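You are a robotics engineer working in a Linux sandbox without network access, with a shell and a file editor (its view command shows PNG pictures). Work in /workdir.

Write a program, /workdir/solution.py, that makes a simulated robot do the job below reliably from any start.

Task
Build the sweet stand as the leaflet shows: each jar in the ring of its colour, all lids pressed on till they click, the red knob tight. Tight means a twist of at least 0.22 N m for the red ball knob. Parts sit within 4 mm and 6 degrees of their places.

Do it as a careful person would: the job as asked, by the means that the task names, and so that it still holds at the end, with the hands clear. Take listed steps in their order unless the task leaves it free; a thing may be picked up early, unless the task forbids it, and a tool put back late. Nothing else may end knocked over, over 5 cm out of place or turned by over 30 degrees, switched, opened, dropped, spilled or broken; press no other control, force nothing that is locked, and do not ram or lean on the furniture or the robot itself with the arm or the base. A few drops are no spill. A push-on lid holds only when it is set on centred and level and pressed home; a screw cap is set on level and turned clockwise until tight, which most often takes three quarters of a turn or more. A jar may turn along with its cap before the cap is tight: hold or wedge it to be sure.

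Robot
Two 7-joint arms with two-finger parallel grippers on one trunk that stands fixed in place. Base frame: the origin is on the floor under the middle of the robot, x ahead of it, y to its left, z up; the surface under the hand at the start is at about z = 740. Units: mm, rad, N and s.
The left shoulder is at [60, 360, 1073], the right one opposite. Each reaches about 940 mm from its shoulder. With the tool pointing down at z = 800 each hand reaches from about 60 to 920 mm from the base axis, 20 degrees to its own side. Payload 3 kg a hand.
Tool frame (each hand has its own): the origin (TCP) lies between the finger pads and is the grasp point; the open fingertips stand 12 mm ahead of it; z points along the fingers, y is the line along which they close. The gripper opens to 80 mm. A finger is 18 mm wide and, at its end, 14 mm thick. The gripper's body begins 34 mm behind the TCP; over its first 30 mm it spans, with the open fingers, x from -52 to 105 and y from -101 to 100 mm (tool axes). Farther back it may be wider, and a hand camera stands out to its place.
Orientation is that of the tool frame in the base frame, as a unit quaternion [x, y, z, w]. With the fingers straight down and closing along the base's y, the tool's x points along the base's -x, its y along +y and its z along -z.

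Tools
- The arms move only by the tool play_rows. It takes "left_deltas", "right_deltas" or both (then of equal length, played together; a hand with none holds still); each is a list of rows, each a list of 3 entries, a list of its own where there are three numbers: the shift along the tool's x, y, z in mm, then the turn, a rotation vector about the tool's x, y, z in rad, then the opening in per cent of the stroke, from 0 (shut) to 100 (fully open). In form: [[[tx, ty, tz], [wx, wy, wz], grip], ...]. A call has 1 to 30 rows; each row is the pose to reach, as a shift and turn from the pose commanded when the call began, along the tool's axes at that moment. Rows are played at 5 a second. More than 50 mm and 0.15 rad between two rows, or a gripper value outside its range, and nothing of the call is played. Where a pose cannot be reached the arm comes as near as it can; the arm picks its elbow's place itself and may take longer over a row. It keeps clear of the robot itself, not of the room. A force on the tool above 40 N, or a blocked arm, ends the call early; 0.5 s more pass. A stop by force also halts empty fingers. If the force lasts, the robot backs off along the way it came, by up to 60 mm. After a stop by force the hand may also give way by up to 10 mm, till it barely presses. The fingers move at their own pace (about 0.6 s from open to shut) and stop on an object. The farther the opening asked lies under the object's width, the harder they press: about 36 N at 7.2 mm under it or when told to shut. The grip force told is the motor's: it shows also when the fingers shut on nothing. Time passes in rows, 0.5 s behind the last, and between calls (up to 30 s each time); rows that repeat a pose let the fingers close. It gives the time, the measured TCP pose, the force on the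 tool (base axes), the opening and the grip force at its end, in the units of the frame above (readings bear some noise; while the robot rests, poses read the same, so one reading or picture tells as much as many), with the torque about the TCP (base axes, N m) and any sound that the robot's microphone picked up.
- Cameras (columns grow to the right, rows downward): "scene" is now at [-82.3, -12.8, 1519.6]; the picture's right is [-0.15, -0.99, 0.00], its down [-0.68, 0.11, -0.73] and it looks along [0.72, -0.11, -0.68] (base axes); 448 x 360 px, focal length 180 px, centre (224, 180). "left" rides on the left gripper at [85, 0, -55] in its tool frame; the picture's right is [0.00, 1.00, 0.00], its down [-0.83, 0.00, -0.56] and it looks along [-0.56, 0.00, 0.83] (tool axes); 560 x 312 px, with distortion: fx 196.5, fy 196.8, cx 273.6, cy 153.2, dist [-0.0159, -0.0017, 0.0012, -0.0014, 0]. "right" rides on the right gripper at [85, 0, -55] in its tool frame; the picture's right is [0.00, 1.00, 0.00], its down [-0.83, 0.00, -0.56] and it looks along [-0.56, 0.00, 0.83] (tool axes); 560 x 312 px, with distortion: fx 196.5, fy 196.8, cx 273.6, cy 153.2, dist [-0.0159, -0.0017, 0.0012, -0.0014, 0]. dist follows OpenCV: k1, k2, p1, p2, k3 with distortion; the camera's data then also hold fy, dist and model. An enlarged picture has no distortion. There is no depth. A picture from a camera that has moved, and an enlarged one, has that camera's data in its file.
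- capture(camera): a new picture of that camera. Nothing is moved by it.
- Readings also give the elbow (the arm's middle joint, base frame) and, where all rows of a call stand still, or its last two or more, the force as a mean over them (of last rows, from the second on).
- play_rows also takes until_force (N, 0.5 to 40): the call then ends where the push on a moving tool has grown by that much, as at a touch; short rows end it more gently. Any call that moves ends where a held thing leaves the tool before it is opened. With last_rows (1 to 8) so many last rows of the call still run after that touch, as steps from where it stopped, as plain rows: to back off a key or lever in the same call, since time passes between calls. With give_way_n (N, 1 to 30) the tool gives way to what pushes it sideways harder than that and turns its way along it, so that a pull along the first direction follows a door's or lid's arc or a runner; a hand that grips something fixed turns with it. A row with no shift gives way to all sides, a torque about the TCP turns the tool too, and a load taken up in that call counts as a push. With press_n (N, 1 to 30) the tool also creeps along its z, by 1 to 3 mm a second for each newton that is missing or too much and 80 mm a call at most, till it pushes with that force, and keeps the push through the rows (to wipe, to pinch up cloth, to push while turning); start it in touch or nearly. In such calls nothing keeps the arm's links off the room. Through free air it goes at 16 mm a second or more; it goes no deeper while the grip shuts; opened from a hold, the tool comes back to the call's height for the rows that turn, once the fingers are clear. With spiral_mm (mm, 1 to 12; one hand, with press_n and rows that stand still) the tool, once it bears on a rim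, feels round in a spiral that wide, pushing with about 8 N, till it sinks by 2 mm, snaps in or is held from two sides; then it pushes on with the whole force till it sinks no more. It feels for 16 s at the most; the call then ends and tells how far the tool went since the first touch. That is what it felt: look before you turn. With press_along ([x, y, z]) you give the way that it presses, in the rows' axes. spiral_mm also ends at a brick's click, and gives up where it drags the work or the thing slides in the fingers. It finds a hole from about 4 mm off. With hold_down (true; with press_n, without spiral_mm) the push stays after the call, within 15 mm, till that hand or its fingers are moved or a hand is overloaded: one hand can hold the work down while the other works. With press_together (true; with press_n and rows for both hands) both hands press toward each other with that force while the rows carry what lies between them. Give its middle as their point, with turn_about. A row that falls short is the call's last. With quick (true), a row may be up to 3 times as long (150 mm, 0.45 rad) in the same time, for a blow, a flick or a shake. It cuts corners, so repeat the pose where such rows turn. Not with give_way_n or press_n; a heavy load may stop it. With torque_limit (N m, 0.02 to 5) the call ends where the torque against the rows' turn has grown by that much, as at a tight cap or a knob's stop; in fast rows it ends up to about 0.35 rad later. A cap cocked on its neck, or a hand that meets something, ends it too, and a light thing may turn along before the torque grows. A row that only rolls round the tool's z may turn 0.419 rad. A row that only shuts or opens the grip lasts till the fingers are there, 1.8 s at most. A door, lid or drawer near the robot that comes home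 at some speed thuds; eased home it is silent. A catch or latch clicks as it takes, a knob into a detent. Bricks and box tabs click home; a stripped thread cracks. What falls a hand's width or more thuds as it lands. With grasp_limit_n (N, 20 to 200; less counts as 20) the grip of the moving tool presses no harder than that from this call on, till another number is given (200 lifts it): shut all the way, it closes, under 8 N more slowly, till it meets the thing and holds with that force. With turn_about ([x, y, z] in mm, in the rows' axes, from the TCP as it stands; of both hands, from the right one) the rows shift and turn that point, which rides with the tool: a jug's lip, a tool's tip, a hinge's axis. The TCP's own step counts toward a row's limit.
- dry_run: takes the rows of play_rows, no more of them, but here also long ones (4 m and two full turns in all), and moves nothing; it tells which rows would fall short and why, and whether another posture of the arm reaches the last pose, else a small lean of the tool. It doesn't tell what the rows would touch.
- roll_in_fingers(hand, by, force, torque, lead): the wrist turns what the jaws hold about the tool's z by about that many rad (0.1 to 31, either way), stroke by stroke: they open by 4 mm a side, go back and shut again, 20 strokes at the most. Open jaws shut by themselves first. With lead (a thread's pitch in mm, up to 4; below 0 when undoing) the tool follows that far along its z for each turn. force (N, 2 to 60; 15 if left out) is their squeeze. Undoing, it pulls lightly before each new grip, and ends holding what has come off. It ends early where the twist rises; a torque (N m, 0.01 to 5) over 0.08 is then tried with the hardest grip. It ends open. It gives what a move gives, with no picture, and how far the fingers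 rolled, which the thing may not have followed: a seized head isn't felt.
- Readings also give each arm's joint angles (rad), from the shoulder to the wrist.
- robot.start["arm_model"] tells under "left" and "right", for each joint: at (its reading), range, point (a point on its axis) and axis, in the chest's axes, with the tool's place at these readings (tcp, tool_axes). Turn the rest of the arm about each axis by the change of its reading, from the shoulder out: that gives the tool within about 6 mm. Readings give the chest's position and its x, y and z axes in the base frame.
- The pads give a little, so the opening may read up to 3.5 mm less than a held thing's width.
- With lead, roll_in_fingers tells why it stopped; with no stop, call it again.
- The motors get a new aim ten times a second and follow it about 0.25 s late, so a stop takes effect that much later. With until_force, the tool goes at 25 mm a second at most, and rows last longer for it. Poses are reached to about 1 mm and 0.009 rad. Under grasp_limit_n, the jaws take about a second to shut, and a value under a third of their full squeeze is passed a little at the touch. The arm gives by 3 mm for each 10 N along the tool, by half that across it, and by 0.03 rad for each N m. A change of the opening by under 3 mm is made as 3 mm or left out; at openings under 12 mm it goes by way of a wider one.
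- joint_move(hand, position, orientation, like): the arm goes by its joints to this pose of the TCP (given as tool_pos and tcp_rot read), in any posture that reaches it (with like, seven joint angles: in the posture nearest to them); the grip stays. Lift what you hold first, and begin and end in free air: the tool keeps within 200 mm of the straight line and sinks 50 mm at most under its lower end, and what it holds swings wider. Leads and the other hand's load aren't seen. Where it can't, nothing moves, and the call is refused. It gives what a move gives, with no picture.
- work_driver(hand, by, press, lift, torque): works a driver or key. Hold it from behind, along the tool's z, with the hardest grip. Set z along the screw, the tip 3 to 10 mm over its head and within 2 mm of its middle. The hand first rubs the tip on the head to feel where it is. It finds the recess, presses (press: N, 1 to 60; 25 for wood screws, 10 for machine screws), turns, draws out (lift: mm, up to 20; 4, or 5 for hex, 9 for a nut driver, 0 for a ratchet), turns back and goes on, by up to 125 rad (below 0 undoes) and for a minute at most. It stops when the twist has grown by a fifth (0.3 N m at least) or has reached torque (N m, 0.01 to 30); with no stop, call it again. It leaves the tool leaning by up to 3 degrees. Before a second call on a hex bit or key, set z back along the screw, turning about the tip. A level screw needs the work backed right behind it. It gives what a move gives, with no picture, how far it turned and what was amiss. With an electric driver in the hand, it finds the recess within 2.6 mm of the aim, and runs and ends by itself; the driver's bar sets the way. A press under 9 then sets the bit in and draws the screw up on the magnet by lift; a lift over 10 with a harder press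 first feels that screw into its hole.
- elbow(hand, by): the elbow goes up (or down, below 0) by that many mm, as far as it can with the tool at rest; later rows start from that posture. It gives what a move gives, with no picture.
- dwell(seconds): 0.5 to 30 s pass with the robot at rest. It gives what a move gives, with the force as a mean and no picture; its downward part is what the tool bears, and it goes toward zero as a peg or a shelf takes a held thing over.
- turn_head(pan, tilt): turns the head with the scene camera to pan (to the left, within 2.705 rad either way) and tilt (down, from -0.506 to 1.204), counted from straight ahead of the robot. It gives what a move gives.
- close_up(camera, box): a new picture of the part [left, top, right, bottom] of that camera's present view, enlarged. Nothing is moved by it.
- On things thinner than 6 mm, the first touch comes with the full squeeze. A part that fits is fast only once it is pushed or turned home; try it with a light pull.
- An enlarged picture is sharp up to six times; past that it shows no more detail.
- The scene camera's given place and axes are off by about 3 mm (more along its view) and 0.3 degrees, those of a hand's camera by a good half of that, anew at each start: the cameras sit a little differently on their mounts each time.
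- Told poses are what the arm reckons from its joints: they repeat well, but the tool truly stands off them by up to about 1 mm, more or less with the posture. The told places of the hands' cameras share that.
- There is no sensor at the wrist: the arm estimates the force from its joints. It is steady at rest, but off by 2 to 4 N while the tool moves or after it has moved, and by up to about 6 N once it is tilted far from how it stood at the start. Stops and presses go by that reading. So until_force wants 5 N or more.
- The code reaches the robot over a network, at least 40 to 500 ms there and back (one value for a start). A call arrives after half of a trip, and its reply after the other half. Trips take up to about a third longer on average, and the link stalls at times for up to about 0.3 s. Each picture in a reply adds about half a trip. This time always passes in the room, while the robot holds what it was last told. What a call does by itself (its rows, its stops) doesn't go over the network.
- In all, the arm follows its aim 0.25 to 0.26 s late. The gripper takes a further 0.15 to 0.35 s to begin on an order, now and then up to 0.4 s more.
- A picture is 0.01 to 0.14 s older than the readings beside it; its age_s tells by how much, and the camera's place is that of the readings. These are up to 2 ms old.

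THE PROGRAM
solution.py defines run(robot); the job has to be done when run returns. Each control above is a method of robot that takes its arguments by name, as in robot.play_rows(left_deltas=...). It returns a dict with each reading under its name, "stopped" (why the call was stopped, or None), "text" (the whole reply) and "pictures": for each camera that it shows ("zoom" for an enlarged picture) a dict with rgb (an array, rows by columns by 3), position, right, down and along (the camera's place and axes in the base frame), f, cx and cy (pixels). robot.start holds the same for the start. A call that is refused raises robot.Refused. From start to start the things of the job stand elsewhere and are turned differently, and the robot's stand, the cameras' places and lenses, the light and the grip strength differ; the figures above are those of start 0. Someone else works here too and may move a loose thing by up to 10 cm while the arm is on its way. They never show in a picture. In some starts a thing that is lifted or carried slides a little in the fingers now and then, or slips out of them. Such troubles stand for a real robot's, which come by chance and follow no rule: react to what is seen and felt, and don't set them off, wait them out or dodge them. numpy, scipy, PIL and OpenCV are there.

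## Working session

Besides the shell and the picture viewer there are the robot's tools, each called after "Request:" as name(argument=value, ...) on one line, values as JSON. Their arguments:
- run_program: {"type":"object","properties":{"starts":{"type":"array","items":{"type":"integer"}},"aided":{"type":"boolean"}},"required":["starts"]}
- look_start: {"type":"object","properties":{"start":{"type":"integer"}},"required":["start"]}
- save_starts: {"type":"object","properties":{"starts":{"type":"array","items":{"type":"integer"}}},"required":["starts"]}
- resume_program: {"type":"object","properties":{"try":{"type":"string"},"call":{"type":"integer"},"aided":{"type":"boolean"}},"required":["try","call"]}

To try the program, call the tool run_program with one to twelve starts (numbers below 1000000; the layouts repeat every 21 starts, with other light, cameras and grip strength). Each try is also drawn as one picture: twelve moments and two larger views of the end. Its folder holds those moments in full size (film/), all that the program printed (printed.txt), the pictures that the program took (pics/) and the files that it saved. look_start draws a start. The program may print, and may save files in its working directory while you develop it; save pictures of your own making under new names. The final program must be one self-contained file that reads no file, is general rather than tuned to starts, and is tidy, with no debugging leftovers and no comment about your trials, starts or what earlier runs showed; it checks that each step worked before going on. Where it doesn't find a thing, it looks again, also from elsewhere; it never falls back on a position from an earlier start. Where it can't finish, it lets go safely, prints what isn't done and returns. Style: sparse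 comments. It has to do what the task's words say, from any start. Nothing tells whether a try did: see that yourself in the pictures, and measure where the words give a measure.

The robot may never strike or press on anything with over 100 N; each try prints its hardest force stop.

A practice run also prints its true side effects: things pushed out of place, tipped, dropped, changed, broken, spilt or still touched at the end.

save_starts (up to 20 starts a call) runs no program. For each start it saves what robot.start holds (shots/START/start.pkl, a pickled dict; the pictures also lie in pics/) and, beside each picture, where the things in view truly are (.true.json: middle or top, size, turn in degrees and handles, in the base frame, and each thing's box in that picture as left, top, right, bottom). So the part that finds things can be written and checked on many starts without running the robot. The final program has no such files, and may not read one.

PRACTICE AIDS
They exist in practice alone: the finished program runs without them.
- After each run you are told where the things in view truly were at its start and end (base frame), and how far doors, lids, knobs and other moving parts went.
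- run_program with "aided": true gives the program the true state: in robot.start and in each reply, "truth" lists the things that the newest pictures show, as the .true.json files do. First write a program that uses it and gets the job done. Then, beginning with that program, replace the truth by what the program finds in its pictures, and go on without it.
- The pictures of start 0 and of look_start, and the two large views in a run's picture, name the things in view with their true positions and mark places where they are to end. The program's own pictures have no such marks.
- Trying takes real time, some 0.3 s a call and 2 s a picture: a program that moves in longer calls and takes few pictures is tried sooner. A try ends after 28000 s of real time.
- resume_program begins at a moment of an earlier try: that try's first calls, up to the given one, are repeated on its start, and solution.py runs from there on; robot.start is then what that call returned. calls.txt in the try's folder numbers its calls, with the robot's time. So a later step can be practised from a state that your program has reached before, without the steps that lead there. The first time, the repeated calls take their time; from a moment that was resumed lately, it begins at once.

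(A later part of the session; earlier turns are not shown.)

```bash
cd /workdir; sed -n 400,730p src/f_job.py
```

```text
        start = arm.foot_pos()
        for sidestep in SIDESTEPS:
            if sidestep.any():
                arm.slide((start[2] - arm.foot_pos()[2]) * UP)
                arm.jump(start + sidestep - R @ arm.foot, R)
            self.sink(arm, z)
            if self.rests_within(arm, z, slack):
                return
        raise Trouble(f'the {arm.held.name} does not go in')

    def release(self, arm, pos, on_stand=True):
        part = arm.held
        part.pos, part.R, part.on_stand = pos, part.R if part.lies() else rot_z(heading(part.R)), on_stand
        arm.hold(None)
        arm.jaws(arm.opening + 10)

    def free_spots(self, radius, *skip):
        """Places on and between the trays where a part may stay for a while, the handiest first."""
        left, right = self.trays
        between = Tray((left.middle + right.middle) / 2, 0.0)
        others = np.array(self.cylinders(*skip) + [*self.obstacles.values()])
        spots = []
        for xy in TopView.CELLS[::10, ::10].reshape(-1, 2):
            depths = np.array([tray.depth(xy) for tray in (left, right, between)])
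            room = min(*abs(depths[:2]) + 10, depths.max() + 10, *norm(others[:, :2] - xy) - others[:, 2])
            if room > radius + 22:
                spots.append((norm(xy - (600, -40)) - 3 * min(room - radius, 60), np.r_[xy, floor_at(xy, self.trays)]))
        chosen = []
        for _, spot in sorted(spots, key=lambda entry: entry[0]):
            if all(norm(spot - other) > 45 for other in chosen):
                chosen.append(spot)
        return chosen[:12]

    def set_down(self, arm, spot, R):
        part = arm.held
        doubt = 0 if self.look_at_hold(arm) else min(arm.slack(), 15)
        R = self.levelled(arm, R)
        foot = part.foot_over(spot, R @ arm.axes[:, 2])
        arm.jump(foot + (18 + doubt) * UP - R @ arm.foot, R)
        self.sink(arm, foot[2] - 12)
        if not self.rests_within(arm, foot[2], 9 + doubt):
            self.obstacles['touched'] = (*spot[:2], 30, TABLE, arm.foot_pos()[2])
            raise Trouble(f'no room for the {part.name}')
        self.release(arm, np.r_[arm.foot_pos()[:2], foot[2]], on_stand=False)
        arm.back_out()

    def put_aside(self, arm):
        part = arm.held
        pitch = np.arctan2(-arm.axes[0, 2], -arm.axes[2, 2])
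        grasp = Grasp((PAD - arm.foot) @ arm.axes[:, 2], arm.opening, arm.opening)
        turn = wrap(heading(self.base.R) - heading(attitude(YAWS, pitch + 0 * YAWS) @ arm.axes))
        slant = tilt(part.R) if abs(pitch) > 65 * DEG else 0.0
        for spot in self.free_spots(part.span(slant), part):
            costs, stances = self.puts(arm, part, spot, HOVER, slant=slant)(grasp, pitch)
            i = (costs + (part is self.tier) * 3 * turn ** 2).argmin()
            if np.isfinite(costs[i]):
                self.come_over(arm, stances[i])
                return self.set_down(arm, spot, stances[i].R)
        raise Trouble(f'no place to put the {part.name} down')

    def arms_for(self, part):
        return self.arms if part.pos[1] > -150 else [self.right]

    def relay(self, part, slant, suits=None):
        """Puts the part at a slant on the first free spot that suits; tells whether an arm had a way."""
        for arm in self.arms:
            self.park(arm)
        holds, takes = part.relay_holds(slant), {arm: self.takes(arm, part) for arm in self.arms_for(part)}
        takes = {arm: takes[arm] for arm in takes if any(np.isfinite(takes[arm](*hold[1:])[0].min()) for hold in holds)}
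        for spot in filter(suits or np.any, self.free_spots(part.span(slant), part) if takes else []):
            plans = {arm: self.plan(part, holds, takes[arm], self.puts(arm, part, spot, HOVER, slant=slant)) for arm in takes}
            if any(plans.values()):
                arm, lay = min(filter(plans.get, plans), key=lambda arm: plans[arm].cost), part.lies()
                self.take(arm, part, plans[arm])
                self.set_down(arm, spot, plans[arm].put.R)
                if lay:
                    self.search(part)
                return True
        return False

    def move_closer(self, part, puts):
        """Brings the part a step nearer to standing where the right arm can take it for fitting."""
        def handy(spot):
            twin = Part(part.name, part.kind)
            twin.pos, twin.R = spot, self.base.R
            return self.plan(twin, part.fitting_holds(), self.takes(self.right, twin, part), puts)

        if not part.lies():
            return self.relay(part, 0.0, handy)
        for slant in (part.righted(), tilt(part.R)):
            for _ in range(2 if part.kind in (LONG, SHORT) else 1):
                if not slant and self.relay(part, slant, handy) or self.relay(part, slant):
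                    return True
                if part.kind in (LONG, SHORT):
                    part.reverse()
        return False

    def clear_way(self, part):
        """Moves one of the loose parts that bar the best way to this one."""
        loose = [other for other in self.known(part) if not other.on_stand and other is not self.tier]
        ways = []
        for arm in self.arms_for(part):
            takes = self.takes(arm, part, *loose)
            for dislike, grasp, pitch in part.relay_holds(part.lies() * tilt(part.R)):
                for cost, stance in zip(*takes(grasp, pitch)):
                    if np.isfinite(cost):
                        balls = arm.sweep(stance, grasp.opening, part.kind.rise if part.on_stand else HOVER)
                        barring = [other for other in loose if gap_to(other.cylinders(), *balls) < 12]
                        ways.append((dislike + cost + 1.5 * len(barring), barring, balls))
        _, barring, balls = min(ways, key=lambda way: way[0], default=(0, [], None))
        for other in barring:
            def suits(spot):
                return gap_to([(*spot[:2], other.radius, TABLE, spot[2] + other.height)], *balls) > 25

            if self.relay(other, other.righted(), suits):
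                return True
        return False

    def draw_in(self, part):
        """Moves a part closer that stands at the end of the arms' reach, while the stand does not yet bar the way."""
        for _ in range(5):
            if part.pos is None or min(norm(part.middle() - arm.kin.shoulder) for arm in self.arms) < EASY_REACH:
                return
            if not self.relay(part, part.righted()) and not self.clear_way(part):
                return

    def fetch(self, candidates, seat, support=None):
        """Carries the first of these parts that the right arm can fit over seat, and gives the tool's axes there."""
        for _ in range(8):
            candidates = [part for part in candidates if part.pos is not None]
            if not candidates:
                raise Trouble('a part is missing')
            self.call_on(self.right)
            puts = {part: self.puts(self.right, part, seat, part.kind.rise, support) for part in candidates}
            for part in candidates:
                plan = not part.lies() and self.plan(part, part.fitting_holds(), self.takes(self.right, part), puts[part])
                if plan:
                    part.seat = seat
                    self.take(self.right, part, plan)
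                    return plan.put.R
            if not any(map(self.move_closer, candidates, puts.values())) and not any(map(self.clear_way, candidates)):
                break
        for part in candidates:
            part.misses += 1
        raise Trouble(f'no way to fetch the {candidates[0].name}')

    def free_hands(self):
        for arm in self.arms:
            if arm.held:
                arm.stay()
                arm.back_out()
                self.put_aside(arm)
            elif arm.grip == 0:
                arm.jaws(arm.opening + 12)
            arm.back_out()


class Job(Handling):
    """The steps of the leaflet. Each may be begun again after a setback."""

    def seat_jar(self, jar):
        arm, plate = self.right, self.base if jar.colour in LOWER else self.tier

        def seat():
            return plate.ring(jar.colour)

        if not (jar.on_stand and jar.stands_at(seat())):
            R = self.line_up(self.fetch([jar], seat()), plate, 10, seat, RING_HEIGHT + 6)
            self.enter(arm, R, seat()[2] - 4, 8)
            self.release(arm, seat())
            arm.back_out()
            self.locate(jar, self.look(arm, [jar.pos, jar.pos + 40 * UP], 36), 3)
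        jar.pos, jar.R, jar.fitted = np.r_[jar.pos[:2], seat()[2]], np.eye(3), True

    def close_jar(self, jar):
        arm = self.right

        def seat():
            return jar.pos + LID_SEAT * UP

        if any(lid.fitted and norm(lid.pos - seat()) < 15 for lid in self.lids):
            return
        lids = [lid for lid in self.lids if not lid.fitted and lid.pos is not None]
        lids.sort(key=lambda lid: -norm(lid.pos - arm.kin.shoulder))
        fallen = [lid for lid in lids if (lid.on_stand or lid.lies()) and lid.misses < 2]
        R = self.line_up(self.fetch(fallen or lids, seat(), jar), jar, 3, seat, 15, LID_SEAT - 15)
        self.enter(arm, R, seat()[2] - 4, 9)
        for force in (20, 26, 30):
            if 'snap' not in arm.heard:
                arm.stay(8, press_n=force, press_along=(-arm.R[2]).tolist())
        if 'snap' not in arm.heard:
            arm.slide(-4 * UP, 0.3, until_force=9)
        if 'snap' not in arm.heard:
            raise Trouble(f'no click from the lid of the {jar.name}')
        arm.slide(0.25 * max(0, arm.force[2]) * UP)
        arm.held.fitted = True
        self.release(arm, seat())
        arm.back_out()

    def place(self, part):
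        return self.rod.pos + STACK[part.kind] * UP

    def over_rod(self, part):
        """Fetches the part and lines it up just over the rod's tip."""
        mark = {SHORT: self.rod, KNOB: self.short}.get(part.kind)

        def tip():
            return np.r_[(mark or self.rod).pos[:2], TABLE + ROD_TOP]

        if not mark and not part.on_stand:
            self.locate(self.rod, self.inspect(self.right, tip()), 5)
        return self.line_up(self.fetch([part], self.place(part)), mark, 4, tip, 6, 25 if mark else 0)

    def in_place(self, part):
        turned = abs(wrap(heading(part.R) - heading(self.base.R))) if part is self.tier else 0
        return part.on_stand and part.stands_at(self.place(part)) and turned < 3.5 * DEG

    def thread(self, part):
        arm, level = self.right, self.place(part)[2]
        if not self.in_place(part):
            self.enter(arm, self.over_rod(part), TABLE + ROD_TOP - 22, 3)
            self.sink(arm, level + 16, 4, 12)
            if self.sink(arm, level - 10) < 4 or not self.rests_within(arm, level, 14):
                raise Trouble(f'the {part.name} does not come to rest at its height')
            self.release(arm, self.place(part))
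            arm.back_out()
            self.locate(part, self.inspect(arm, part.pos + part.height * UP, 1140 - level - part.height, 25 + part.radius), 3)
            if not self.in_place(part):
                raise Trouble(f'the {part.name} is off its place')
        part.pos, part.fitted = np.r_[part.pos[:2], level], True

    def start_knob(self, knob):
        """Turns the knob onto its thread, till it holds against a light pull."""
        if knob.fitted:
            return
        arm = self.right
        self.over_rod(knob)
        start, tip = arm.foot_pos(), TABLE + ROD_TOP
        for sidestep in SIDESTEPS[:1] + SIDESTEPS[7:13]:
            arm.roll(-1.2 - arm.q[6])
            arm.jump(start + sidestep - arm.R @ arm.foot, arm.R)
            if self.sink(arm, tip - 7) > 2:
                arm.roll(2.8, press_n=5)
                low = arm.p[2]
                for _ in range(2):
                    arm.slide(6 * UP, 0.4, until_force=7)
                if arm.p[2] < low + 2:
                    knob.fitted = True
                    self.release(arm, np.r_[self.rod.pos[:2], tip - 2])
                    return arm.back_out()
            arm.slide((start[2] - arm.foot_pos()[2]) * UP)
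        raise Trouble('the knob does not take the thread')

    def tighten(self, knob):
        arm, grasp = self.right, KNOB.grasps[0]
        costs, stances = self.puts(arm, knob, knob.pos, KNOB.rise)(grasp, 0.0)
        if np.isinf(costs.min()):
            raise Trouble('the knob is out of reach')
        self.reach_round(arm, knob, stances[costs.argmin()], grasp.height + 4, grasp.opening)
        rolled, stops = 0, 0
        for _ in range(6):
            reply = arm.call(self.robot.roll_in_fingers, hand=arm.side, by=20, force=20, torque=TWIST, lead=THREAD_PITCH)
            rolled += reply['fingers rolled']
            stops = stops + 1 if 'rose to the torque' in reply['text'] else 0
            if stops >= (1 if rolled > 20 else 2):
                knob.pos = self.place(knob)
                arm.jaws(grasp.opening)
                return arm.back_out()
        raise Trouble('the knob does not come tight')

    def recover(self):
        self.free_hands()
        self.survey()
        for part in self.parts:
            if part.astray:
                self.search(part)

    def build(self):
        """Works through the steps; tells what is left undone."""
        lower, upper = ([self.jars[colour] for colour in rings] for rings in (LOWER, UPPER))
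        stages = [(self.seat_jar, lower[:3], 'in its ring'), (self.draw_in, [self.knob], 'within reach'),
                  (self.seat_jar, lower[3:], 'in its ring'), (self.close_jar, lower, 'closed'),
                  *[(self.thread, [part], 'on the rod') for part in (self.long, self.tier, self.short)],
                  (self.start_knob, [self.knob], 'on the rod'), (self.tighten, [self.knob], 'tight'),
                  (self.seat_jar, upper[:], 'in its ring'), (self.close_jar, upper, 'closed')]
        for arm in self.arms:
            self.calibrate(arm)
        setbacks, unsure = 0, True
        for step, parts, _ in stages:
            while parts and setbacks < 6:
                try:
                    if unsure:
                        self.recover()
                    unsure = False
                    step(parts[0])
                    parts.pop(0)
                    setbacks = 0
                except Trouble as trouble:
                    print('setback:', trouble)
                    setbacks, unsure = setbacks + 1, True
                    if setbacks % 2 == 0:
                        parts.append(parts.pop(0))
        return [f'the {part.name} is not {state}' for _, parts, state in stages for part in parts]

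    def withdraw(self):
        """Clears both hands; what cannot be put aside is lowered where it is."""
        try:
            self.free_hands()
        except Trouble:
            for arm in self.arms:
                if arm.held:
                    arm.way_out = arm.p[2]
                    self.sink(arm, TABLE - 10, 3, 8)
                    self.release(arm, arm.foot_pos(), on_stand=False)
            self.free_hands()
        for arm in self.arms:
            self.park(arm)


def run(robot):
    job = Job(robot)
    undone = job.build()
    try:
        job.withdraw()
    except Trouble as trouble:
        print('while withdrawing:', trouble)
    print('Not done: ' + '; '.join(undone) if undone else 'The stand is built.')
```

```bash
cd /workdir; cat src/c_see.py src/d_parts.py
```

```text
# Colours are differences of the logarithms of red, green and blue from their mean.
COLOURS = {'red': (0.56, -0.25, -0.31), 'orange': (0.56, -0.02, -0.54), 'yellow': (0.44, 0.21, -0.65),
           'green': (-0.13, 0.33, -0.20), 'blue': (-0.28, -0.05, 0.33), 'purple': (0.06, -0.24, 0.18),
           'pink': (0.30, -0.22, -0.08), 'white': (0.05, 0.01, -0.06)}
TRAY_COLOUR = np.array([-0.25, 0.0, 0.25])
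LIGHT, ANY = np.full(3, 0.58), np.zeros(3)
PICTURE, FOCAL = np.array([560.0, 312.0]), 196.5
CAMERA_AXES = np.array([[0, 1, 0], [-0.827, 0, -0.5622], [-0.5622, 0, 0.827]]).T
X, Y, Z, _, _, TURN = np.diag([1, 1, 1, DEG, DEG, DEG])


def tone(colour):
    """The mix of channels in which a colour stands out from both table and tray."""
    return LIGHT if colour == 'white' else unit(COLOURS[colour] - TRAY_COLOUR / 2)


# An outline is rows of point, tangent, outward direction and the tone that falls off outward (ANY: not known).
def arc(eye, centre, r, mix, part=0, inner=False, out=None):
    """A level circle; part 1 is its half that faces the eye, -1 the other half."""
    a = np.linspace(0, 2 * np.pi, int(24 + 1.2 * r), endpoint=False)
    radial = np.stack([np.cos(a), np.sin(a), 0 * a], 1)
    points = centre + r * radial
    out = (-radial if inner else radial) if out is None else out
    rows = np.stack(np.broadcast_arrays(points, np.cross(UP, radial), out, mix), 1)
    return rows[part * ((eye - points) * radial).sum(1) >= 0]


def line(a, b, out, mix, step=2.0):
    points = np.linspace(a, b, int(norm(np.subtract(b, a)) / step) + 3)[1:-1]
    return np.stack(np.broadcast_arrays(points, unit(np.subtract(b, a)), np.array(out, float), mix), 1)


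def flanks(eye, r, z0, z1, mix):
    """The two straight edges that an upright cylinder shows."""
    if np.hypot(*eye[:2]) < r + 0.12 * abs(eye[2] - z0):
        return np.zeros((0, 4, 3))
    heading, spread = np.arctan2(eye[1], eye[0]), np.arccos(r / np.hypot(*eye[:2]))
    outs = [np.array([np.cos(a), np.sin(a), 0]) for a in (heading - spread, heading + spread)]
    return np.vstack([line(r * out + z0 * UP, r * out + z1 * UP, out, mix, 2 + (z1 - z0) / 40) for out in outs])


def ball(eye, centre, r, squash):
    sight = (eye - centre) / [1, 1, squash]
    turn = Rotation.align_vectors([sight], [UP])[0].as_matrix()
    rows = arc(eye, r * r / norm(sight) * UP, r * np.sqrt(1 - (r / norm(sight)) ** 2), ANY)
    rows[:, :3] = rows[:, :3] @ turn.T * [1, 1, squash]
    rows[:, 0] += centre
    return rows


def ring(eye, foot, colour):
    mix, top = tone(colour), foot + RING_HEIGHT * UP
    return np.vstack([arc(eye, foot + UP, 30.8, mix, 1), arc(eye, top, 31.3, mix, -1),
                      arc(eye, top, 27.5, mix, 1, True), arc(eye, foot + 2.5 * UP, 27.6, mix, -1, True)])


def hidden(points, eye, cylinders):
    """Which points lie behind upright cylinders."""
    x, y, r, z0, z1 = np.reshape(cylinders, (-1, 5)).T[..., None]
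    (px, py, pz), (dx, dy, dz) = points.T, (eye - points).T + 1e-9
    low, high = np.clip((z0 - pz) / dz, 0, 1), np.clip((z1 - pz) / dz, 0, 1)
    t = np.clip(((x - px) * dx + (y - py) * dy) / (dx ** 2 + dy ** 2), np.minimum(low, high), np.maximum(low, high))
    return ((np.hypot(x - px - t * dx, y - py - t * dy) < r) & (low != high)).any(0)


class View:
    """An enlarged picture of a hand's camera; mount is how far the camera sits off its told place, in tool axes."""

    def __init__(self, picture, mount):
        self.axes = np.array([picture[key] for key in ('right', 'down', 'along')]).T
        self.R = self.axes @ CAMERA_AXES.T
        self.p = picture['position'] - self.R @ CAMERA
        self.eye = picture['position'] + self.R @ mount
        self.f, self.centre = picture['f'], np.array([picture['cx'], picture['cy']]) - 0.5
        self.tones = np.log(cv2.GaussianBlur(picture['rgb'].astype(np.float32), (0, 0), 1.1) + 15)
        self.slopes = [cv2.Scharr(self.tones, -1, dx, 1 - dx, scale=1 / 32) for dx in (1, 0)]
        self.free = np.zeros(self.tones.shape[:2], np.float32)
        self.free[3:-3, 3:-3] = 1

    def project(self, points):
        d = (points - self.eye) @ self.axes
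        return self.centre + self.f * d[..., :2] / np.maximum(d[..., 2:], 1)

    def cover_hand(self, opening):
        """Marks where the fingers and the gripper's body block the view."""
        sections = [(9.5, -1.5, 14, 13), (9.5, -1.5, 14, -6), (11, 5, 25, -16), (15, 8, 30, -34)]
        solids = [[(x, side * (opening / 2 + y), z) for width, inner, outer, z in pair for x in (-width, width) for y in (inner, outer)]
                  for pair in zip(sections, sections[1:]) for side in (1, -1)]
        solids += [[(x, y, z) for x in (-21, 21) for y in (-104, 104) for z in (-33, -60)]]
        for corners in solids:
            pixels = self.project(self.p + np.array(corners) @ self.R.T).round().astype(np.int32)
            cv2.fillConvexPoly(self.free, cv2.convexHull(pixels), 0)

    @staticmethod
    def sample(image, pixels):
        grid = pixels.astype(np.float32).reshape(-1, pixels.shape[-2], 2)
        return cv2.remap(image, grid, None, cv2.INTER_LINEAR).reshape(pixels.shape[:-1] + image.shape[2:])

    def contrast(self, pixels, normals, mix):
        """Steepness of the picture across and along edges."""
        gx, gy = (self.sample(slope, pixels) for slope in self.slopes)
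        nx, ny = normals[:, :1], normals[:, 1:]
        across, along = -gx * nx - gy * ny, gx * ny - gy * nx
        known = mix.any(1)
        return [np.where(known, (g * mix).sum(-1), norm(g)) for g in (across, along)]

    def agreement(self, pixels, normals, mix):
        across, along = self.contrast(pixels, normals, mix)
        return (np.maximum(across, 0) ** 2 - along ** 2) / (across ** 2 + along ** 2 + 0.015 ** 2)

    def edges(self, outline, pos, R, blockers):
        """The visible part of an outline at a pose: points, pixels, normals in the picture and tones."""
        rows = outline(R.T @ (self.eye - pos))
        points, tangents, outs = pos + rows[:, 0] @ R.T, rows[:, 1] @ R.T, rows[:, 2] @ R.T
        pixels = self.project(points)
        normals = unit(self.project(points + 0.1 * tangents) - pixels)[:, ::-1] * [1, -1]
        normals *= np.sign(((self.project(points + 0.1 * outs) - pixels) * normals).sum(1))[:, None]
        seen = (self.sample(self.free, pixels) > 0.9) & ~hidden(points, self.eye, blockers)
        return points[seen], pixels[seen], normals[seen], rows[seen, 3]

    def offsets(self, pixels, normals, mix, reach):
        """How far out along the normals the picture's edges lie, and how sure each is."""
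        steps = np.arange(-reach, reach + 0.1, 0.5)
        across, along = self.contrast(pixels + steps[:, None, None] * normals, normals, mix)
        peak = (across[1:-1] >= across[:-2]) & (across[1:-1] > across[2:]) & (across[1:-1] > 1.5 * abs(along[1:-1]))
        merit = peak * np.sqrt(np.maximum(across[1:-1], 0)) * np.exp(-(steps[1:-1, None] / reach) ** 2)
        k, i = merit.argmax(0) + 1, np.arange(len(pixels))
        before, top, after = across[k - 1, i], across[k, i], across[k + 1, i]
        fine = np.clip((before - after) / np.minimum(4 * (before - 2 * top + after), -1e-9), -0.25, 0.25)
        return steps[k] + fine, (merit.max(0) > 0) * top ** 2 / (top ** 2 + 0.015 ** 2)


class Fit(NamedTuple):
    pos: np.ndarray
    R: np.ndarray
    share: float  # of the visible outline that lies on edges
    points: int = 0  # of the outline that are visible


def turn_about(point, axis):
    return DEG * np.r_[np.cross(point, axis), axis]


def match(views, outline, pos, R, motions, spans, blockers=()):
    """Fits an outline to pictures. Each motion is a shift and a turn about pos, searched within its span."""
    motions, spans = np.array(motions, float), np.array(spans, float)

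    def linearise():
        for view in views:
            points, pixels, normals, mix = view.edges(outline, pos, R, blockers)
            if len(points):
                moved = points + 0.01 * (motions[:, None, :3] + np.cross(motions[:, None, 3:], points - pos))
                yield view, pixels, normals, mix, (view.project(moved) - pixels) / 0.01

    def move(amounts):
        twist = amounts @ motions
        return pos + twist[:3], Rotation.from_rotvec(twist[3:]).as_matrix() @ R

    seen = list(linearise())
    visible = sum(len(pixels) for _, pixels, *_ in seen)
    if visible < 22:
        return Fit(pos, R, 0.0)
    rates = np.max([np.sqrt((flow ** 2).sum(2).mean(1)) for *_, flow in seen], 0)
    counts = (spans * rates / 2.2).astype(int)
    while np.prod(2 * counts + 1) > 9000:
        counts[counts.argmax()] -= 1
    grid = np.stack(np.meshgrid(*[np.arange(-n, n + 1) * s / max(n, 1) for n, s in zip(counts, spans)]), -1)
    grid = grid.reshape(-1, len(spans))
    merit = sum(view.agreement(pixels + np.tensordot(grid, flow, 1), normals, mix).sum(1)
                for view, pixels, normals, mix, flow in seen)
    total = grid[(merit * (1 - 0.1 * ((grid / spans) ** 2).mean(1))).argmax()]
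    pos, R = move(total)
    for reach in (4, 3, 2.5, 2.5):
        rows = [(np.einsum('kni,ni->nk', flow, normals), *view.offsets(pixels, normals, mix, reach))
                for view, pixels, normals, mix, flow in linearise()]
        if not rows:
            return Fit(pos, R, 0.0, visible)
        J, off, sure = (np.concatenate(column) for column in zip(*rows))
        step, prior = np.zeros(len(spans)), 50 / spans ** 2
        for _ in range(5):
            weight = sure / (1 + ((off - J @ step) / (0.25 * reach)) ** 2)
            step = np.linalg.solve(J.T * weight @ J + np.diag(prior), J.T * weight @ off - prior * total)
        total = total + step
        pos, R = move(step)
    return Fit(pos, R, float((sure * (abs(off - J @ step) < 1.2)).mean()), len(off))


def pad_outline(eye):
    """Edges of the black pads of the open fingers, in the tool frame."""
    edges = [((8.8, 49.1, -4), (8.8, 49.1, 9), (0, 1, 0), -LIGHT), ((8.8, 44, 9.7), (8.8, 49, 9.7), UP, -LIGHT),
             ((8.8, 44, -5.2), (8.8, 47.8, -5.2), -UP, -LIGHT), ((-8.8, 44, -5.2), (-8.8, 47.8, -5.2), (-1, 0, 0), ANY),
             ((8.8, 47.8, -5.2), (-8.8, 47.8, -5.2), (0, 1, 0), -LIGHT)]
    return np.vstack([line(a * side, b * side, out * side, mix, 0.7) for a, b, out, mix in edges
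                      for side in np.array([[1, 1, 1], [1, -1, 1]])])


def mount_from(picture):
    view = View(picture, np.zeros(3))
    fit = match([view], pad_outline, view.p, view.R, np.c_[view.R.T, np.zeros((3, 3))], (8, 6, 9))
    return view.R.T @ (view.p - fit.pos), fit.share


class Grasp(NamedTuple):
    height: float  # over the foot
    width: float
    opening: float  # on the way in

    def level(self, pitch):
        """Height of the pads; leaning fingers take hold a little higher."""
        return self.height + max(0, 9 * abs(np.sin(pitch)) + 6 * np.cos(pitch) - 7.5)


class Kind(NamedTuple):
    shape: tuple  # cylinders as radius, bottom, top
    grasps: tuple = ()  # the surest first
    pitches: tuple = ()  # how the fingers may lean when the part is fitted
    rise: float = 0  # height over its place from which it comes straight down
    rests: tuple = ()  # tilts at which it may lie after a fall
    proof: float = 0.52  # share of its outline by which it is known in a search


JAR = Kind(((27, 0, 57), (21.5, 57, 75)), (Grasp(69, 41, 56),), (0, 10, 5, 20, 30, 35), 60, (90, 180), 0.45)
LID = Kind(((25.5, 0, 13), (8, 13, 28)), (Grasp(20.5, 14.6, 34),), (0, 10, 5, 20, 30, 35), 50, (141, 90))
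LONG = Kind(((10, 0, 125),), (Grasp(113, 19.4, 40),), (55, 60), 256, (90,))
SHORT = Kind(((10, 0, 60),), (Grasp(37, 19.4, 40), Grasp(47, 19.4, 40)), (0, 10, 20), 100, (90,))
TIER = Kind(((86, 0, 13), (12, 0, 40)), (Grasp(25, 23.7, 42),), (-45, -50, -40), 132)
KNOB = Kind(((16.5, 15, 27), (13, 8, 33), (9, 0, 36)), (Grasp(16, 32, 50), Grasp(21, 32, 50)), (0,), 38, (67, 180))
BASE = Kind(((112, 0, 44),))
ROD = Kind(((5, 0, 269),))
LID_RIM = Grasp(5, 50, 66)
LEANS = np.array([0, 10, 20, 30, 35, 40, -20, -30, -40, -50, -55]) * DEG

PLATE, TIER_PLATE, RING_HEIGHT, LID_SEAT, ROD_TOP = 36, 5, 8, 66, 269
STACK = {LONG: 36, TIER: 161, SHORT: 201, KNOB: 261}
LOWER = {'green': -36, 'yellow': -108, 'red': 180, 'blue': 36, 'orange': 108}
UPPER = {'purple': 0, 'white': 120, 'pink': -120}


class Part:
    def __init__(self, name, kind, colour=None):
        self.name, self.kind, self.colour = name, kind, colour
        self.radius, self.height = kind.shape[0][0], kind.shape[-1][2]
        self.pos, self.R = None, np.eye(3)
        self.seat = None  # where it was last meant to go
        self.on_stand = False  # rides with the base
        self.fitted = False
        self.astray = False  # has to be looked for round its last place
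        self.misses = 0

    def cylinders(self):
        if tilt(self.R) > 4 * DEG:
            balls = self.balls()
            return [(x, y, r + 2, z - r, z + r) for (x, y, z), r in zip(self.pos + balls[:, :3] @ self.R.T, balls[:, 3])]
        x, y, z = self.pos
        return [(x, y, r, z + z0, z + z1) for r, z0, z1 in self.kind.shape]

    def balls(self):
        rows = []
        for r, z0, z1 in self.kind.shape:
            if r < 17:
                rows += [(0, 0, z, r) for z in np.linspace(z0 + 6, z1 - 6, int((z1 - z0) / 8) + 1)]
            else:
                rows += [(*polar(r - 6, a, z), 6.5) for a in np.linspace(0, 360, int(0.6 * r), endpoint=False)
                         for z in np.linspace(z0 + 6, z1 - 6, int((z1 - z0) / 16) + 1)]
        return np.array(rows, float)

    def lies(self):
        return tilt(self.R) > 30 * DEG

    def middle(self, fit=None):
        pose = fit or self
        return pose.pos + self.height / 2 * pose.R[:, 2]

    def grip_point(self, height):
        """Where the pads take hold; on a thin part that lies, a little over its axis."""
        return self.pos + height * self.R[:, 2] + self.lies() * max(0, 12.5 - self.radius) * UP

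    def fitting_holds(self):
        """Ways to hold it for fitting, as dislike, grasp and pitch of the fingers against its axis."""
        pitches = np.array(self.kind.pitches) * DEG
        return [(1.5 * rank + (pitch - pitches[0]) ** 2 / 2, grasp, pitch)
                for rank, grasp in enumerate(self.kind.grasps) for pitch in pitches]

    def relay_holds(self, slant):
        """The same for putting it on the table with its axis at a slant."""
        grasps = [LID_RIM] if self.kind is LID and tilt(self.R) > 70 * DEG else self.kind.grasps
        tilts = (tilt(self.R), -tilt(self.R)) if self.lies() else (0,)
        return [(1.5 * rank + lean ** 2 / 2, grasp, lean + t) for rank, grasp in enumerate(grasps)
                for lean in LEANS for t in tilts if abs(lean + t - np.sign(t) * slant) < 62 * DEG]

    def righted(self):
        """The slant at which it is let go when it is stood up. A lid tips upright by itself; other overturned parts need two goes."""
        if self.kind is LID and tilt(self.R) > 70 * DEG:
            return 52 * DEG
        return 90 * DEG if tilt(self.R) > 135 * DEG else 0.0

    def lift(self, slant):
        """Height of its foot over the level that it touches at a slant."""
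        return max(r * np.sin(slant) - z * np.cos(slant) for r, *ends in self.kind.shape for z in ends)

    def span(self, slant):
        """Radius of the room that it needs at a slant."""
        return np.hypot(self.radius, self.height / 2 * np.sin(slant))

    def foot_over(self, point, axis):
        """Where its foot is when it touches a level with its middle over a point of it."""
        return point - self.height / 2 * axis * [1, 1, 0] + self.lift(np.arccos(min(axis[2], 1))) * UP

    def reverse(self):
        self.pos, self.R = self.pos + self.height * self.R[:, 2], self.R @ rot_y(np.pi)

    def rests(self, xy, level):
        """Poses in which the part may stand or lie on a level, with its middle over xy."""
        for slant in (0, *self.kind.rests):
            for turn in range(0, 360, 15 if slant % 180 or self.kind is TIER else 360):
                R = rot_z(turn * DEG) @ rot_y(slant * DEG)
                yield self.foot_over(np.r_[xy, level], R[:, 2]), R

    def stands_at(self, seat):
        return norm((self.pos - seat)[:2]) < 3.5 and abs(self.pos[2] - seat[2]) < 3.5 and tilt(self.R) < 4 * DEG

    def ring(self, colour):
        """Middle of the floor of one of this plate's rings."""
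        local = polar(76, LOWER[colour], PLATE) if self.kind is BASE else polar(52, UPPER[colour], TIER_PLATE)
        return self.pos + self.R @ local

    def outline(self, eye):
        top, beside = self.height * UP, eye[2] - self.height / 2 < 0.8 * np.hypot(*eye[:2])
        if self.kind is BASE:
            rows = [arc(eye, PLATE * UP, 111.7, ANY)] + [ring(eye, polar(76, a, PLATE), c) for c, a in LOWER.items()]
        elif self.kind is ROD:
            rows = [arc(eye, top, 2.9, ANY), flanks(eye, 4.7, ROD_TOP - 40, ROD_TOP - 11, ANY)]
        elif self.kind is TIER:
            rows = [ring(eye, polar(52, UPPER[c], TIER_PLATE), c) for c in ('purple', 'pink')]
            rows += [arc(eye, TIER_PLATE * UP, 86, ANY), arc(eye, top, 12, ANY)]
        elif self.kind is JAR:
            mix = ANY if self.colour == 'white' else tone(self.colour)
            rows = [arc(eye, 16.5 * UP, 26.8, mix, 1, out=-UP), arc(eye, 36.4 * UP, 26.8, ANY, 1), flanks(eye, 26.8, 8, 55, ANY),
                    arc(eye, 3.6 * UP, 26.8, ANY, np.sign(eye[2])), arc(eye, 74.6 * UP, 20.6, ANY, np.sign(75 - eye[2]))]
            rows += [flanks(eye, 20.6, 64, 75, ANY)] if beside else []
        elif self.kind is LID and eye[2] < 0:
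            rows = [arc(eye, 0 * UP, 25, ANY), arc(eye, 0 * UP, 21.8, ANY), arc(eye, 10.7 * UP, 25.1, ANY, 1), flanks(eye, 25, 0, 11, ANY)]
        elif self.kind is LID:
            rim = arc(eye, 10.7 * UP, 25.1, ANY, int(eye[2] < 30))
            rows = [rim[~hidden(rim[:, 0], eye, [(0, 0, 8.5, 11, 28)])], arc(eye, 0.2 * UP, 25, ANY, 1),
                    flanks(eye, 25, 0, 11, ANY), arc(eye, 27.3 * UP, 7.2, ANY, -1 if eye[2] > 40 else 1)]
        elif self.kind is KNOB:
            head, neck = ball(eye, 21 * UP, 16.7, 0.935), arc(eye, 0 * UP, 9, ANY, int(eye[2] > 0))
            rows = [head[abs(head[:, 0, 2] - 22) < 13], neck[~hidden(neck[:, 0], eye, [(0, 0, 16, 12, 28)])]]
            rows += [arc(eye, 0 * UP, 4.1, LIGHT, inner=True)] if eye[2] < -50 else []
        else:
            rows = [flanks(eye, 10, 0, self.height, ANY), arc(eye, top, 9.9, ANY, int(eye[2] < top[2] + 15))]
            rows += [arc(eye, top, 5.4, LIGHT, inner=True)] if eye[2] > top[2] + 15 else []
            rows += [arc(eye, 0 * UP, 9.9, ANY, np.sign(eye[2]))] if beside else []
        return np.vstack(rows)

    def turning(self, R):
        """The motion of turning about the vertical, where that shows."""
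        return [turn_about(self.height / 2 * R[:, 2], UP)] if self.kind in (BASE, TIER) or tilt(R) > 30 * DEG else []

    def fit(self, views, span, blockers=()):
        """Its place in these views, within span of where it is thought to be."""
        motions = [X, Y, Z, *self.turning(self.R)]
        fit = match(views, self.outline, self.pos, self.R, motions, (span, span, 3, 4)[:len(motions)], blockers)
        return fit._replace(pos=np.r_[fit.pos[:2], self.pos[2]])

    def fit_resting(self, views, pos, R, span, blockers):
        """Like fit, from any guess and with the height fixed."""
        motions = [X, Y, *self.turning(R)]
        return match(views, self.outline, pos, R, motions, (span, span, 8)[:len(motions)], blockers)

    def fit_freely(self, views, pos, R, blockers):
        """Like fit, with height and tilt left open."""
        fit = match(views, self.outline, pos, R, [X, Y, Z], (4, 4, 6), blockers)
        turns = [turn_about(0.35 * self.height * R[:, 2], axis) for axis in R.T[:3 if self.kind is TIER else 2]]
        fit = match(views, self.outline, fit.pos, fit.R, [X, Y, *turns], [3, 3] + [14] * len(turns), blockers)
        return match(views, self.outline, fit.pos, fit.R, [X, Y, Z, *turns], [3, 3, 4] + [5] * len(turns), blockers)
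```

```bash
cd /workdir; cat src/e_survey.py; cat tmp/pt.py; cat tmp/pl.py; cat tmp/mc2.py
```

```text
class TopView:
    """Pictures from above, laid on level planes over the table."""
    STEP = 2.0
    CELLS = np.stack(np.meshgrid(np.arange(440, 1000, STEP), np.arange(-760, 440, STEP), indexing='ij'), -1)

    def __init__(self, views):
        self.views = views
        self.room = np.full(self.CELLS.shape[:2], np.inf)

    def layers(self, z):
        cells = np.dstack([self.CELLS, np.full(self.CELLS.shape[:2], z)])
        for view in self.views:
            pixels = view.project(cells)
            yield view.sample(view.tones, pixels), view.sample(view.free, pixels) > 0.9

    @staticmethod
    def slope(image, blur):
        down, right = np.gradient(cv2.GaussianBlur(image.astype(np.float32), (0, 0), blur))
        return down + 1j * right

    def offsets(self, reach):
        steps = self.STEP * np.arange(-int(reach / self.STEP), int(reach / self.STEP) + 1)
        return np.add.outer(steps, 1j * steps)

    def at(self, image, cells):
        return image[tuple(((cells - self.CELLS[0, 0]) / self.STEP).astype(int).T)]

    def ridge(self, distance):
        return np.maximum(0, 1 - abs(distance) / self.STEP)

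    def edges(self, z, mix, blur, power):
        """Directions of the edges at a height, as complex numbers; with power 2 it does not matter which side is brighter."""
        total, count = 0, 0.7
        for tones, seen in self.layers(z):
            slope = self.slope(tones @ mix, blur)
            total, count = total + seen * (-slope / (abs(slope) + 0.025)) ** power, count + seen
        return total / count

    def circles(self, z, radii, mix, blur=0.7, power=1):
        """How well level circles are outlined around each cell; a negative radius is a hole."""
        offset, kernel = self.offsets(max(radii) + 4), 0
        for r in radii:
            rim = self.ridge(abs(offset) - abs(r))
            kernel = kernel + rim / rim.sum() * (-np.sign(r) * np.exp(-1j * np.angle(offset))) ** power
        return fftconvolve(self.edges(z, mix, blur, power), kernel / len(radii), 'same').real

    def bars(self, z, length, radius):
        """How well a lying tube is outlined around each cell."""
        edges, best = self.edges(z, LIGHT, 0.6, 2), -1
        for turn in np.exp(1j * np.arange(0, np.pi, 10 / length)):
            offset = self.offsets(length / 2 + 6) / turn
            along, across = abs(offset.real) - length / 2, abs(offset.imag) - radius
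            kernel = 2 * self.ridge(along) * (across < 0) - self.ridge(across) * (along < 0)
            best = np.maximum(best, fftconvolve(edges, kernel / abs(kernel).sum() / turn ** 2, 'same').real)
        return best

    def sweets(self, z):
        """How lumpy and of what colour each cell is."""
        lumps, colour, count = 0, 0, 1e-6
        for tones, seen in self.layers(z):
            slope = self.slope(tones @ LIGHT, 0.5)
            slope = seen * slope / (abs(slope) + 0.06)
            energy, a, b = (cv2.GaussianBlur(m, (0, 0), 3) for m in (abs(slope) ** 2, (slope ** 2).real, (slope ** 2).imag))
            lumps, count = lumps + seen * np.log(energy - np.hypot(a, b) + 0.01), count + seen
            colour = colour + seen[..., None] * (tones - tones.mean(2, keepdims=True))
        lumps = np.exp((lumps + 0.3 * np.log(0.01)) / (count + 0.3))
        return cv2.GaussianBlur(lumps, (0, 0), 5), cv2.GaussianBlur(colour / count[..., None], (0, 0), 4)

    def trays(self):
        """The two blue trays, the left one first; none unless both are seen."""
        blue, count = 0, 1e-6
        for tones, seen in self.layers(TABLE + 10):
            blue, count = blue + seen * (tones[..., 2] - tones[..., 0] > 0.25), count + seen
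        yaws, covers = np.arange(-9, 9.1, 1.5) * DEG, []
        for yaw in yaws:
            offset = self.offsets(200) * np.exp(-1j * yaw)
            inside = (abs(offset.real) < TRAY_SIZE[0] / 2) & (abs(offset.imag) < TRAY_SIZE[1] / 2)
            covers.append(fftconvolve(blue / count, inside / inside.sum(), 'same'))
        trays = []
        for side in (1, -1):
            cover = np.array(covers) * (side * (self.CELLS[..., 1] + 170) > 150)
            k, i, j = np.unravel_index(cover.argmax(), cover.shape)
            if cover.max() > 0.2:
                trays.append(Tray(self.CELLS[i, j], yaws[k]))
        return trays if len(trays) == 2 else []

    def likeness(self, part, level):
        """How much each cell looks like the middle of this part, standing or fallen on a level."""
        if part.kind is JAR:
            lumps, colours = self.sweets(level + 42)
            return 2 * lumps * np.exp(-(norm(colours - COLOURS[part.colour]) / 0.4) ** 2)
        if part.kind in (LONG, SHORT):
            return np.maximum(self.bars(level + 10, part.height, 10), self.circles(level + part.height, [10, -5.5], LIGHT, 0.5))
        if part.kind is KNOB:
            return self.circles(level + 19, [17], tone('red'), 1)
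        if part.kind is LID:
            return np.maximum(self.circles(level + 10, [25], LIGHT, power=2), self.circles(level + 23, [23], LIGHT, power=2))
        return self.circles(level + TIER_PLATE, [part.radius], LIGHT, power=2)

    def claim(self, score, radius, least):
        """The best cell that no other part takes up, if it is good enough."""
        score = np.where(self.room > radius - 4, score, -1)
        if score.max() < least:
            return None
        cell = self.CELLS.reshape(-1, 2)[score.argmax()]
        self.keep_off(cell, radius)
        return cell

    def keep_off(self, pos, radius):
        self.room = np.minimum(self.room, norm(self.CELLS - pos[:2]) - radius)

    def find(self, parts, trays):
        """Fits for those of the parts that are seen standing on the table or the trays."""
        lumps, colours = self.sweets(TABLE + 55)
        detectors = {
            BASE: lambda: (self.circles(TABLE + PLATE, [112], LIGHT, power=2), 0.3),
            TIER: lambda: (self.circles(TABLE + 8, [86], LIGHT), 0.48),
            LONG: lambda: (self.circles(TABLE + 127, [10, -5.5], LIGHT, 0.5), 0.43),
            SHORT: lambda: (self.circles(TABLE + 62, [10, -5.5], LIGHT, 0.5), 0.45),
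            LID: lambda: (self.circles(TABLE + 14, [25.5], LIGHT) - lumps / 2, 0.44),
            KNOB: lambda: (self.circles(TABLE + 24, [17], tone('red'), 1) - lumps, 0.35)}
        found = {}
        for kind, detector in detectors.items():
            wanted = [part for part in parts if part.kind is kind]
            if wanted:
                score, least = detector()
                found.update({part: self.claim(score, part.radius, least) for part in wanted})
        jars = [part for part in parts if part.kind is JAR]
        lumps[(self.CELLS[..., 0] > 900) & (self.CELLS[..., 1] < -200)] = 0
        cells = [cell for cell in (self.claim(lumps, 24, 0.18) for _ in jars) if cell is not None]
        if cells:
            misfit = norm(self.at(colours, cells)[:, None] - [COLOURS[jar.colour] for jar in jars])
            found.update({jars[j]: cells[i] for i, j in zip(*linear_sum_assignment(misfit ** 2)) if misfit[i, j] < 0.4})
        return {part: self.refine(part, cell, trays) for part, cell in found.items() if cell is not None}

    def refine(self, part, cell, trays):
        pos = np.append(cell, TABLE if part.kind is BASE else floor_at(cell, trays))
        if part.kind not in (BASE, TIER):
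            span = 8 if part.kind is JAR else 4
            return match(self.views, part.outline, pos, np.eye(3), [X, Y], (span, span))
        turns = rot_z(np.arange(0, 360, 3) * DEG)
        merit = [sum(view.agreement(*edges[1:]).sum() for view in self.views
                     for edges in [view.edges(part.outline, pos, R, ())] if len(edges[0])) for R in turns]
        return match(self.views, part.outline, pos, turns[np.argmax(merit)], [X, Y, TURN], (4, 4, 4))
"""stdin: '@@ file', then blocks '<<<<' old '====' new '>>>>'; in old, a line '....' stands for anything between."""
import sys,re
txt=sys.stdin.read(); files={}
for sec in re.split(r'^@@ ',txt,flags=re.M)[1:]:
    name,body=sec.split('\n',1); path='/workdir/src/'+name.strip()
    s=files.get(path) or open(path).read()
    for old,new in re.findall(r'^<<<<\n(.*?)^====\n(.*?)^>>>>$',body,flags=re.M|re.S):
        if '....\n' in old:
            a,b=old.split('....\n'); a=a.rstrip('\n'); b=b.rstrip('\n'); assert s.count(a)==1,(name,a,s.count(a))
            i=s.index(a); j=s.index(b,i); s=s[:i]+new+s[j:]
        else:
            o,n=old[:-1],new[:-1]
            if not new: o=old
            assert s.count(o)==1,(name,o,s.count(o)); s=s.replace(o,n)
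    files[path]=s
for p,s in files.items(): open(p,'w').write(s)
print('patched',len(files))
"""planning only, whole job, from surveyed states"""
exec(open('/workdir/tmp/off.py').read())
def yp(R): return round(np.arctan2(-R[2, 0], -R[2, 2]) / DEG), round(np.arctan2(-R[0, 1], R[1, 1]) / DEG)
def load(n,routes=True):
    f=glob.glob(f'/workdir/runs/02[34]_start{42+n}/state.pkl')[0]; S=pickle.load(open(f,'rb'))
    job=Job(Stub(n)); job.trace=[]
    for i,p in enumerate(job.parts): p.pos,p.R=S['parts'][i]
    job.base.on_stand=job.rod.on_stand=True; job.trays=[Tray(*t) for t in S['trays']]; job.obstacles=S['obstacles']
    def setq(arm,q): arm.q=np.array(q); arm.p,arm.R=arm.kin.forward(q)[:2]
    for arm in job.arms:
        arm.swing=lambda q,arm=arm:setq(arm,q)
        if not routes: arm.route=lambda goal,space,arm=arm:[arm.q,goal]
        setq(arm,arm.nearest(np.array(PARKING[arm.side]),attitude(0.,0.),arm.q)); arm.parked=True
    def take(arm,part,plan):
        job.call_on(arm); arm.opening=plan.grasp.opening; job.come_over(arm,plan.take)
        axis = plan.take.R.T @ part.R[:, 2]
        axes = Rotation.align_vectors([axis * [1, 0, 1]], [axis])[0].as_matrix() @ plan.take.R.T @ part.R
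        foot=PAD+plan.take.R.T@(part.pos-part.grip_point(plan.height))*[1,0,1]
        arm.hold(part,foot,axes); arm.opening=plan.grasp.width; part.on_stand=False
        job.trace.append(f'{arm.side[0]} {part.name} {yp(plan.take.R)}>{yp(plan.put.R)} c{plan.cost:.1f}'); job.last=plan
        try: job.come_over(arm,plan.put)
        except Trouble: arm.hold(None); raise
    def set_down(arm,spot,R):
        p=arm.held; R=R@arm.axes; t=tilt(R)/DEG; az=np.arctan2(R[1,2],R[0,2]); arm.hold(None); arm.opening+=10
        t=min((0,*p.kind.rests),key=lambda r:abs(r-t)) if t>60 else 0
        p.R=rot_z(az)@rot_y(t*DEG) if t else rot_z(heading(R)); p.pos=p.foot_over(spot,p.R[:,2]); p.on_stand=False
        job.trace[-1]+=f' @{spot[:2].astype(int).tolist()}'+(f' t{t} az{az/DEG:.0f}' if t else '')
    job.take,job.set_down,job.search=take,set_down,lambda p:None
    return job
def steps(job):
    lower,upper=([job.jars[c] for c in r] for r in (LOWER,UPPER))
    return [('jar',j) for j in lower[:3]]+[('draw',job.knob)]+[('jar',j) for j in lower[3:]]+[('lid',j) for j in lower]+[('rod',p) for p in (job.long,job.tier,job.short,job.knob)]+[('jar',j) for j in upper]+[('lid',j) for j in upper]
def goal(job,what,p):
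    if what=='jar': return [p],(job.base if p.colour in LOWER else job.tier).ring(p.colour),None
    if what=='rod': return [p],job.place(p),None
    lids=sorted([l for l in job.lids if not l.fitted],key=lambda l:-norm(l.pos-job.right.kin.shoulder))
    return [l for l in lids if l.lies() and l.misses<2] or lids,p.pos+LID_SEAT*UP,p
def do(job,what,p,tries=4):
    if what=='draw': return job.draw_in(p)
    for k in range(tries):
        c,seat,sup=goal(job,what,p)
        try: job.fetch(c,seat,sup)
        except Trouble as e: job.trace.append(f'!! {e}'); continue
        q=job.right.held; job.right.hold(None); job.right.opening+=10; q.pos,q.R,q.on_stand,q.fitted=seat,job.base.R,True,True
        return True
    job.trace.append(f'FAILED {what} {p.name}')
if sys.argv[0].endswith('pl.py'):
    for n in map(int,sys.argv[1:]):
        job=load(n); t0=time.time()
        for what,p in steps(job): do(job,what,p)
        print(n,f'{time.time()-t0:.0f}s',[t for t in job.trace if '@' in t or ' c' not in t or float(t.split(' c')[-1].split()[0])>2],flush=True)
"""a part falls somewhere about its way; planning only"""
exec(open('/workdir/tmp/pl.py').read())
rng=np.random.default_rng(int(sys.argv[1])); t00=time.time()
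while time.time()-t00<float(sys.argv[2]):
    n=int(rng.integers(21)); job=load(n,routes=False); S=[s for s in steps(job) if s[0]!='draw']; k=int(rng.integers(len(S)))
    if S[k][1] is job.tier: continue
    for what,p in S[:k]:
        c,seat,sup=goal(job,what,p); q=c[0]; q.pos,q.R,q.on_stand,q.fitted=seat,job.base.R,True,True
    what,p=S[k]; c,seat,sup=goal(job,what,p); q=c[0]
    t=rng.choice([0,0,.3,.6]); xy=q.pos[:2]+t*(seat-q.pos)[:2]+rng.normal(0,45,2)
    slant=q.kind.rests[int(rng.random()<.25) % len(q.kind.rests)] if q.kind is not LID else 141; az=rng.uniform(-180,180)
    q.R=rot_z(az*DEG)@rot_y(slant*DEG); q.pos=q.foot_over(np.r_[xy,floor_at(xy,job.trays)],q.R[:,2])
    b=q.balls()
    if gap_to(job.cylinders(q)+list(job.obstacles.values()),q.pos+b[:,:3]@q.R.T,b[:,3])<0 or xy[0]<job.trays[0].middle[0]-190 or xy[0]>job.trays[0].middle[0]+150: continue
    if min(abs(t.depth(xy)) for t in job.trays)<20: continue
    t0=time.time(); ok=do(job,what,p,3)
    print('OK ' if q.fitted else 'BAD',n,k,q.name,xy.round(),slant,round(az),f'{time.time()-t0:.0f}s',job.trace,flush=True)
```

```bash
cd /workdir; ls runs | tail -40 | tr '\n' ' '; ls runs/022_start20; head -5 runs/022_start20/calls.txt | cut -c1-300; grep -n -i "stop\|force" runs/022_start20/calls.txt | cut -c1-250 | head -40; cat runs/022_start20/printed.txt
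```

```text
016_start7 017_start0 018_start0 018_start2 018_start4 018_start7 019_start0 019_start1 019_start3 019_start5 019_start6 019_start8 020_start3 020_start7 021_start7 022_start20 022_start29 022_start36 022_start38 023_start42 023_start43 023_start44 023_start45 023_start46 023_start47 023_start48 023_start49 023_start50 023_start51 023_start52 024_start53 024_start54 024_start55 024_start56 024_start57 024_start58 024_start59 024_start60 024_start61 024_start62 calls.txt
film
film.png
pics
printed.txt
solution.py
1 0.1 s close_up
2 0.6 s close_up
3 2.3 s joint_move
4 7.8 s joint_move
5 8.0 s close_up
setback: no way to fetch the knob
The stand is built.
```

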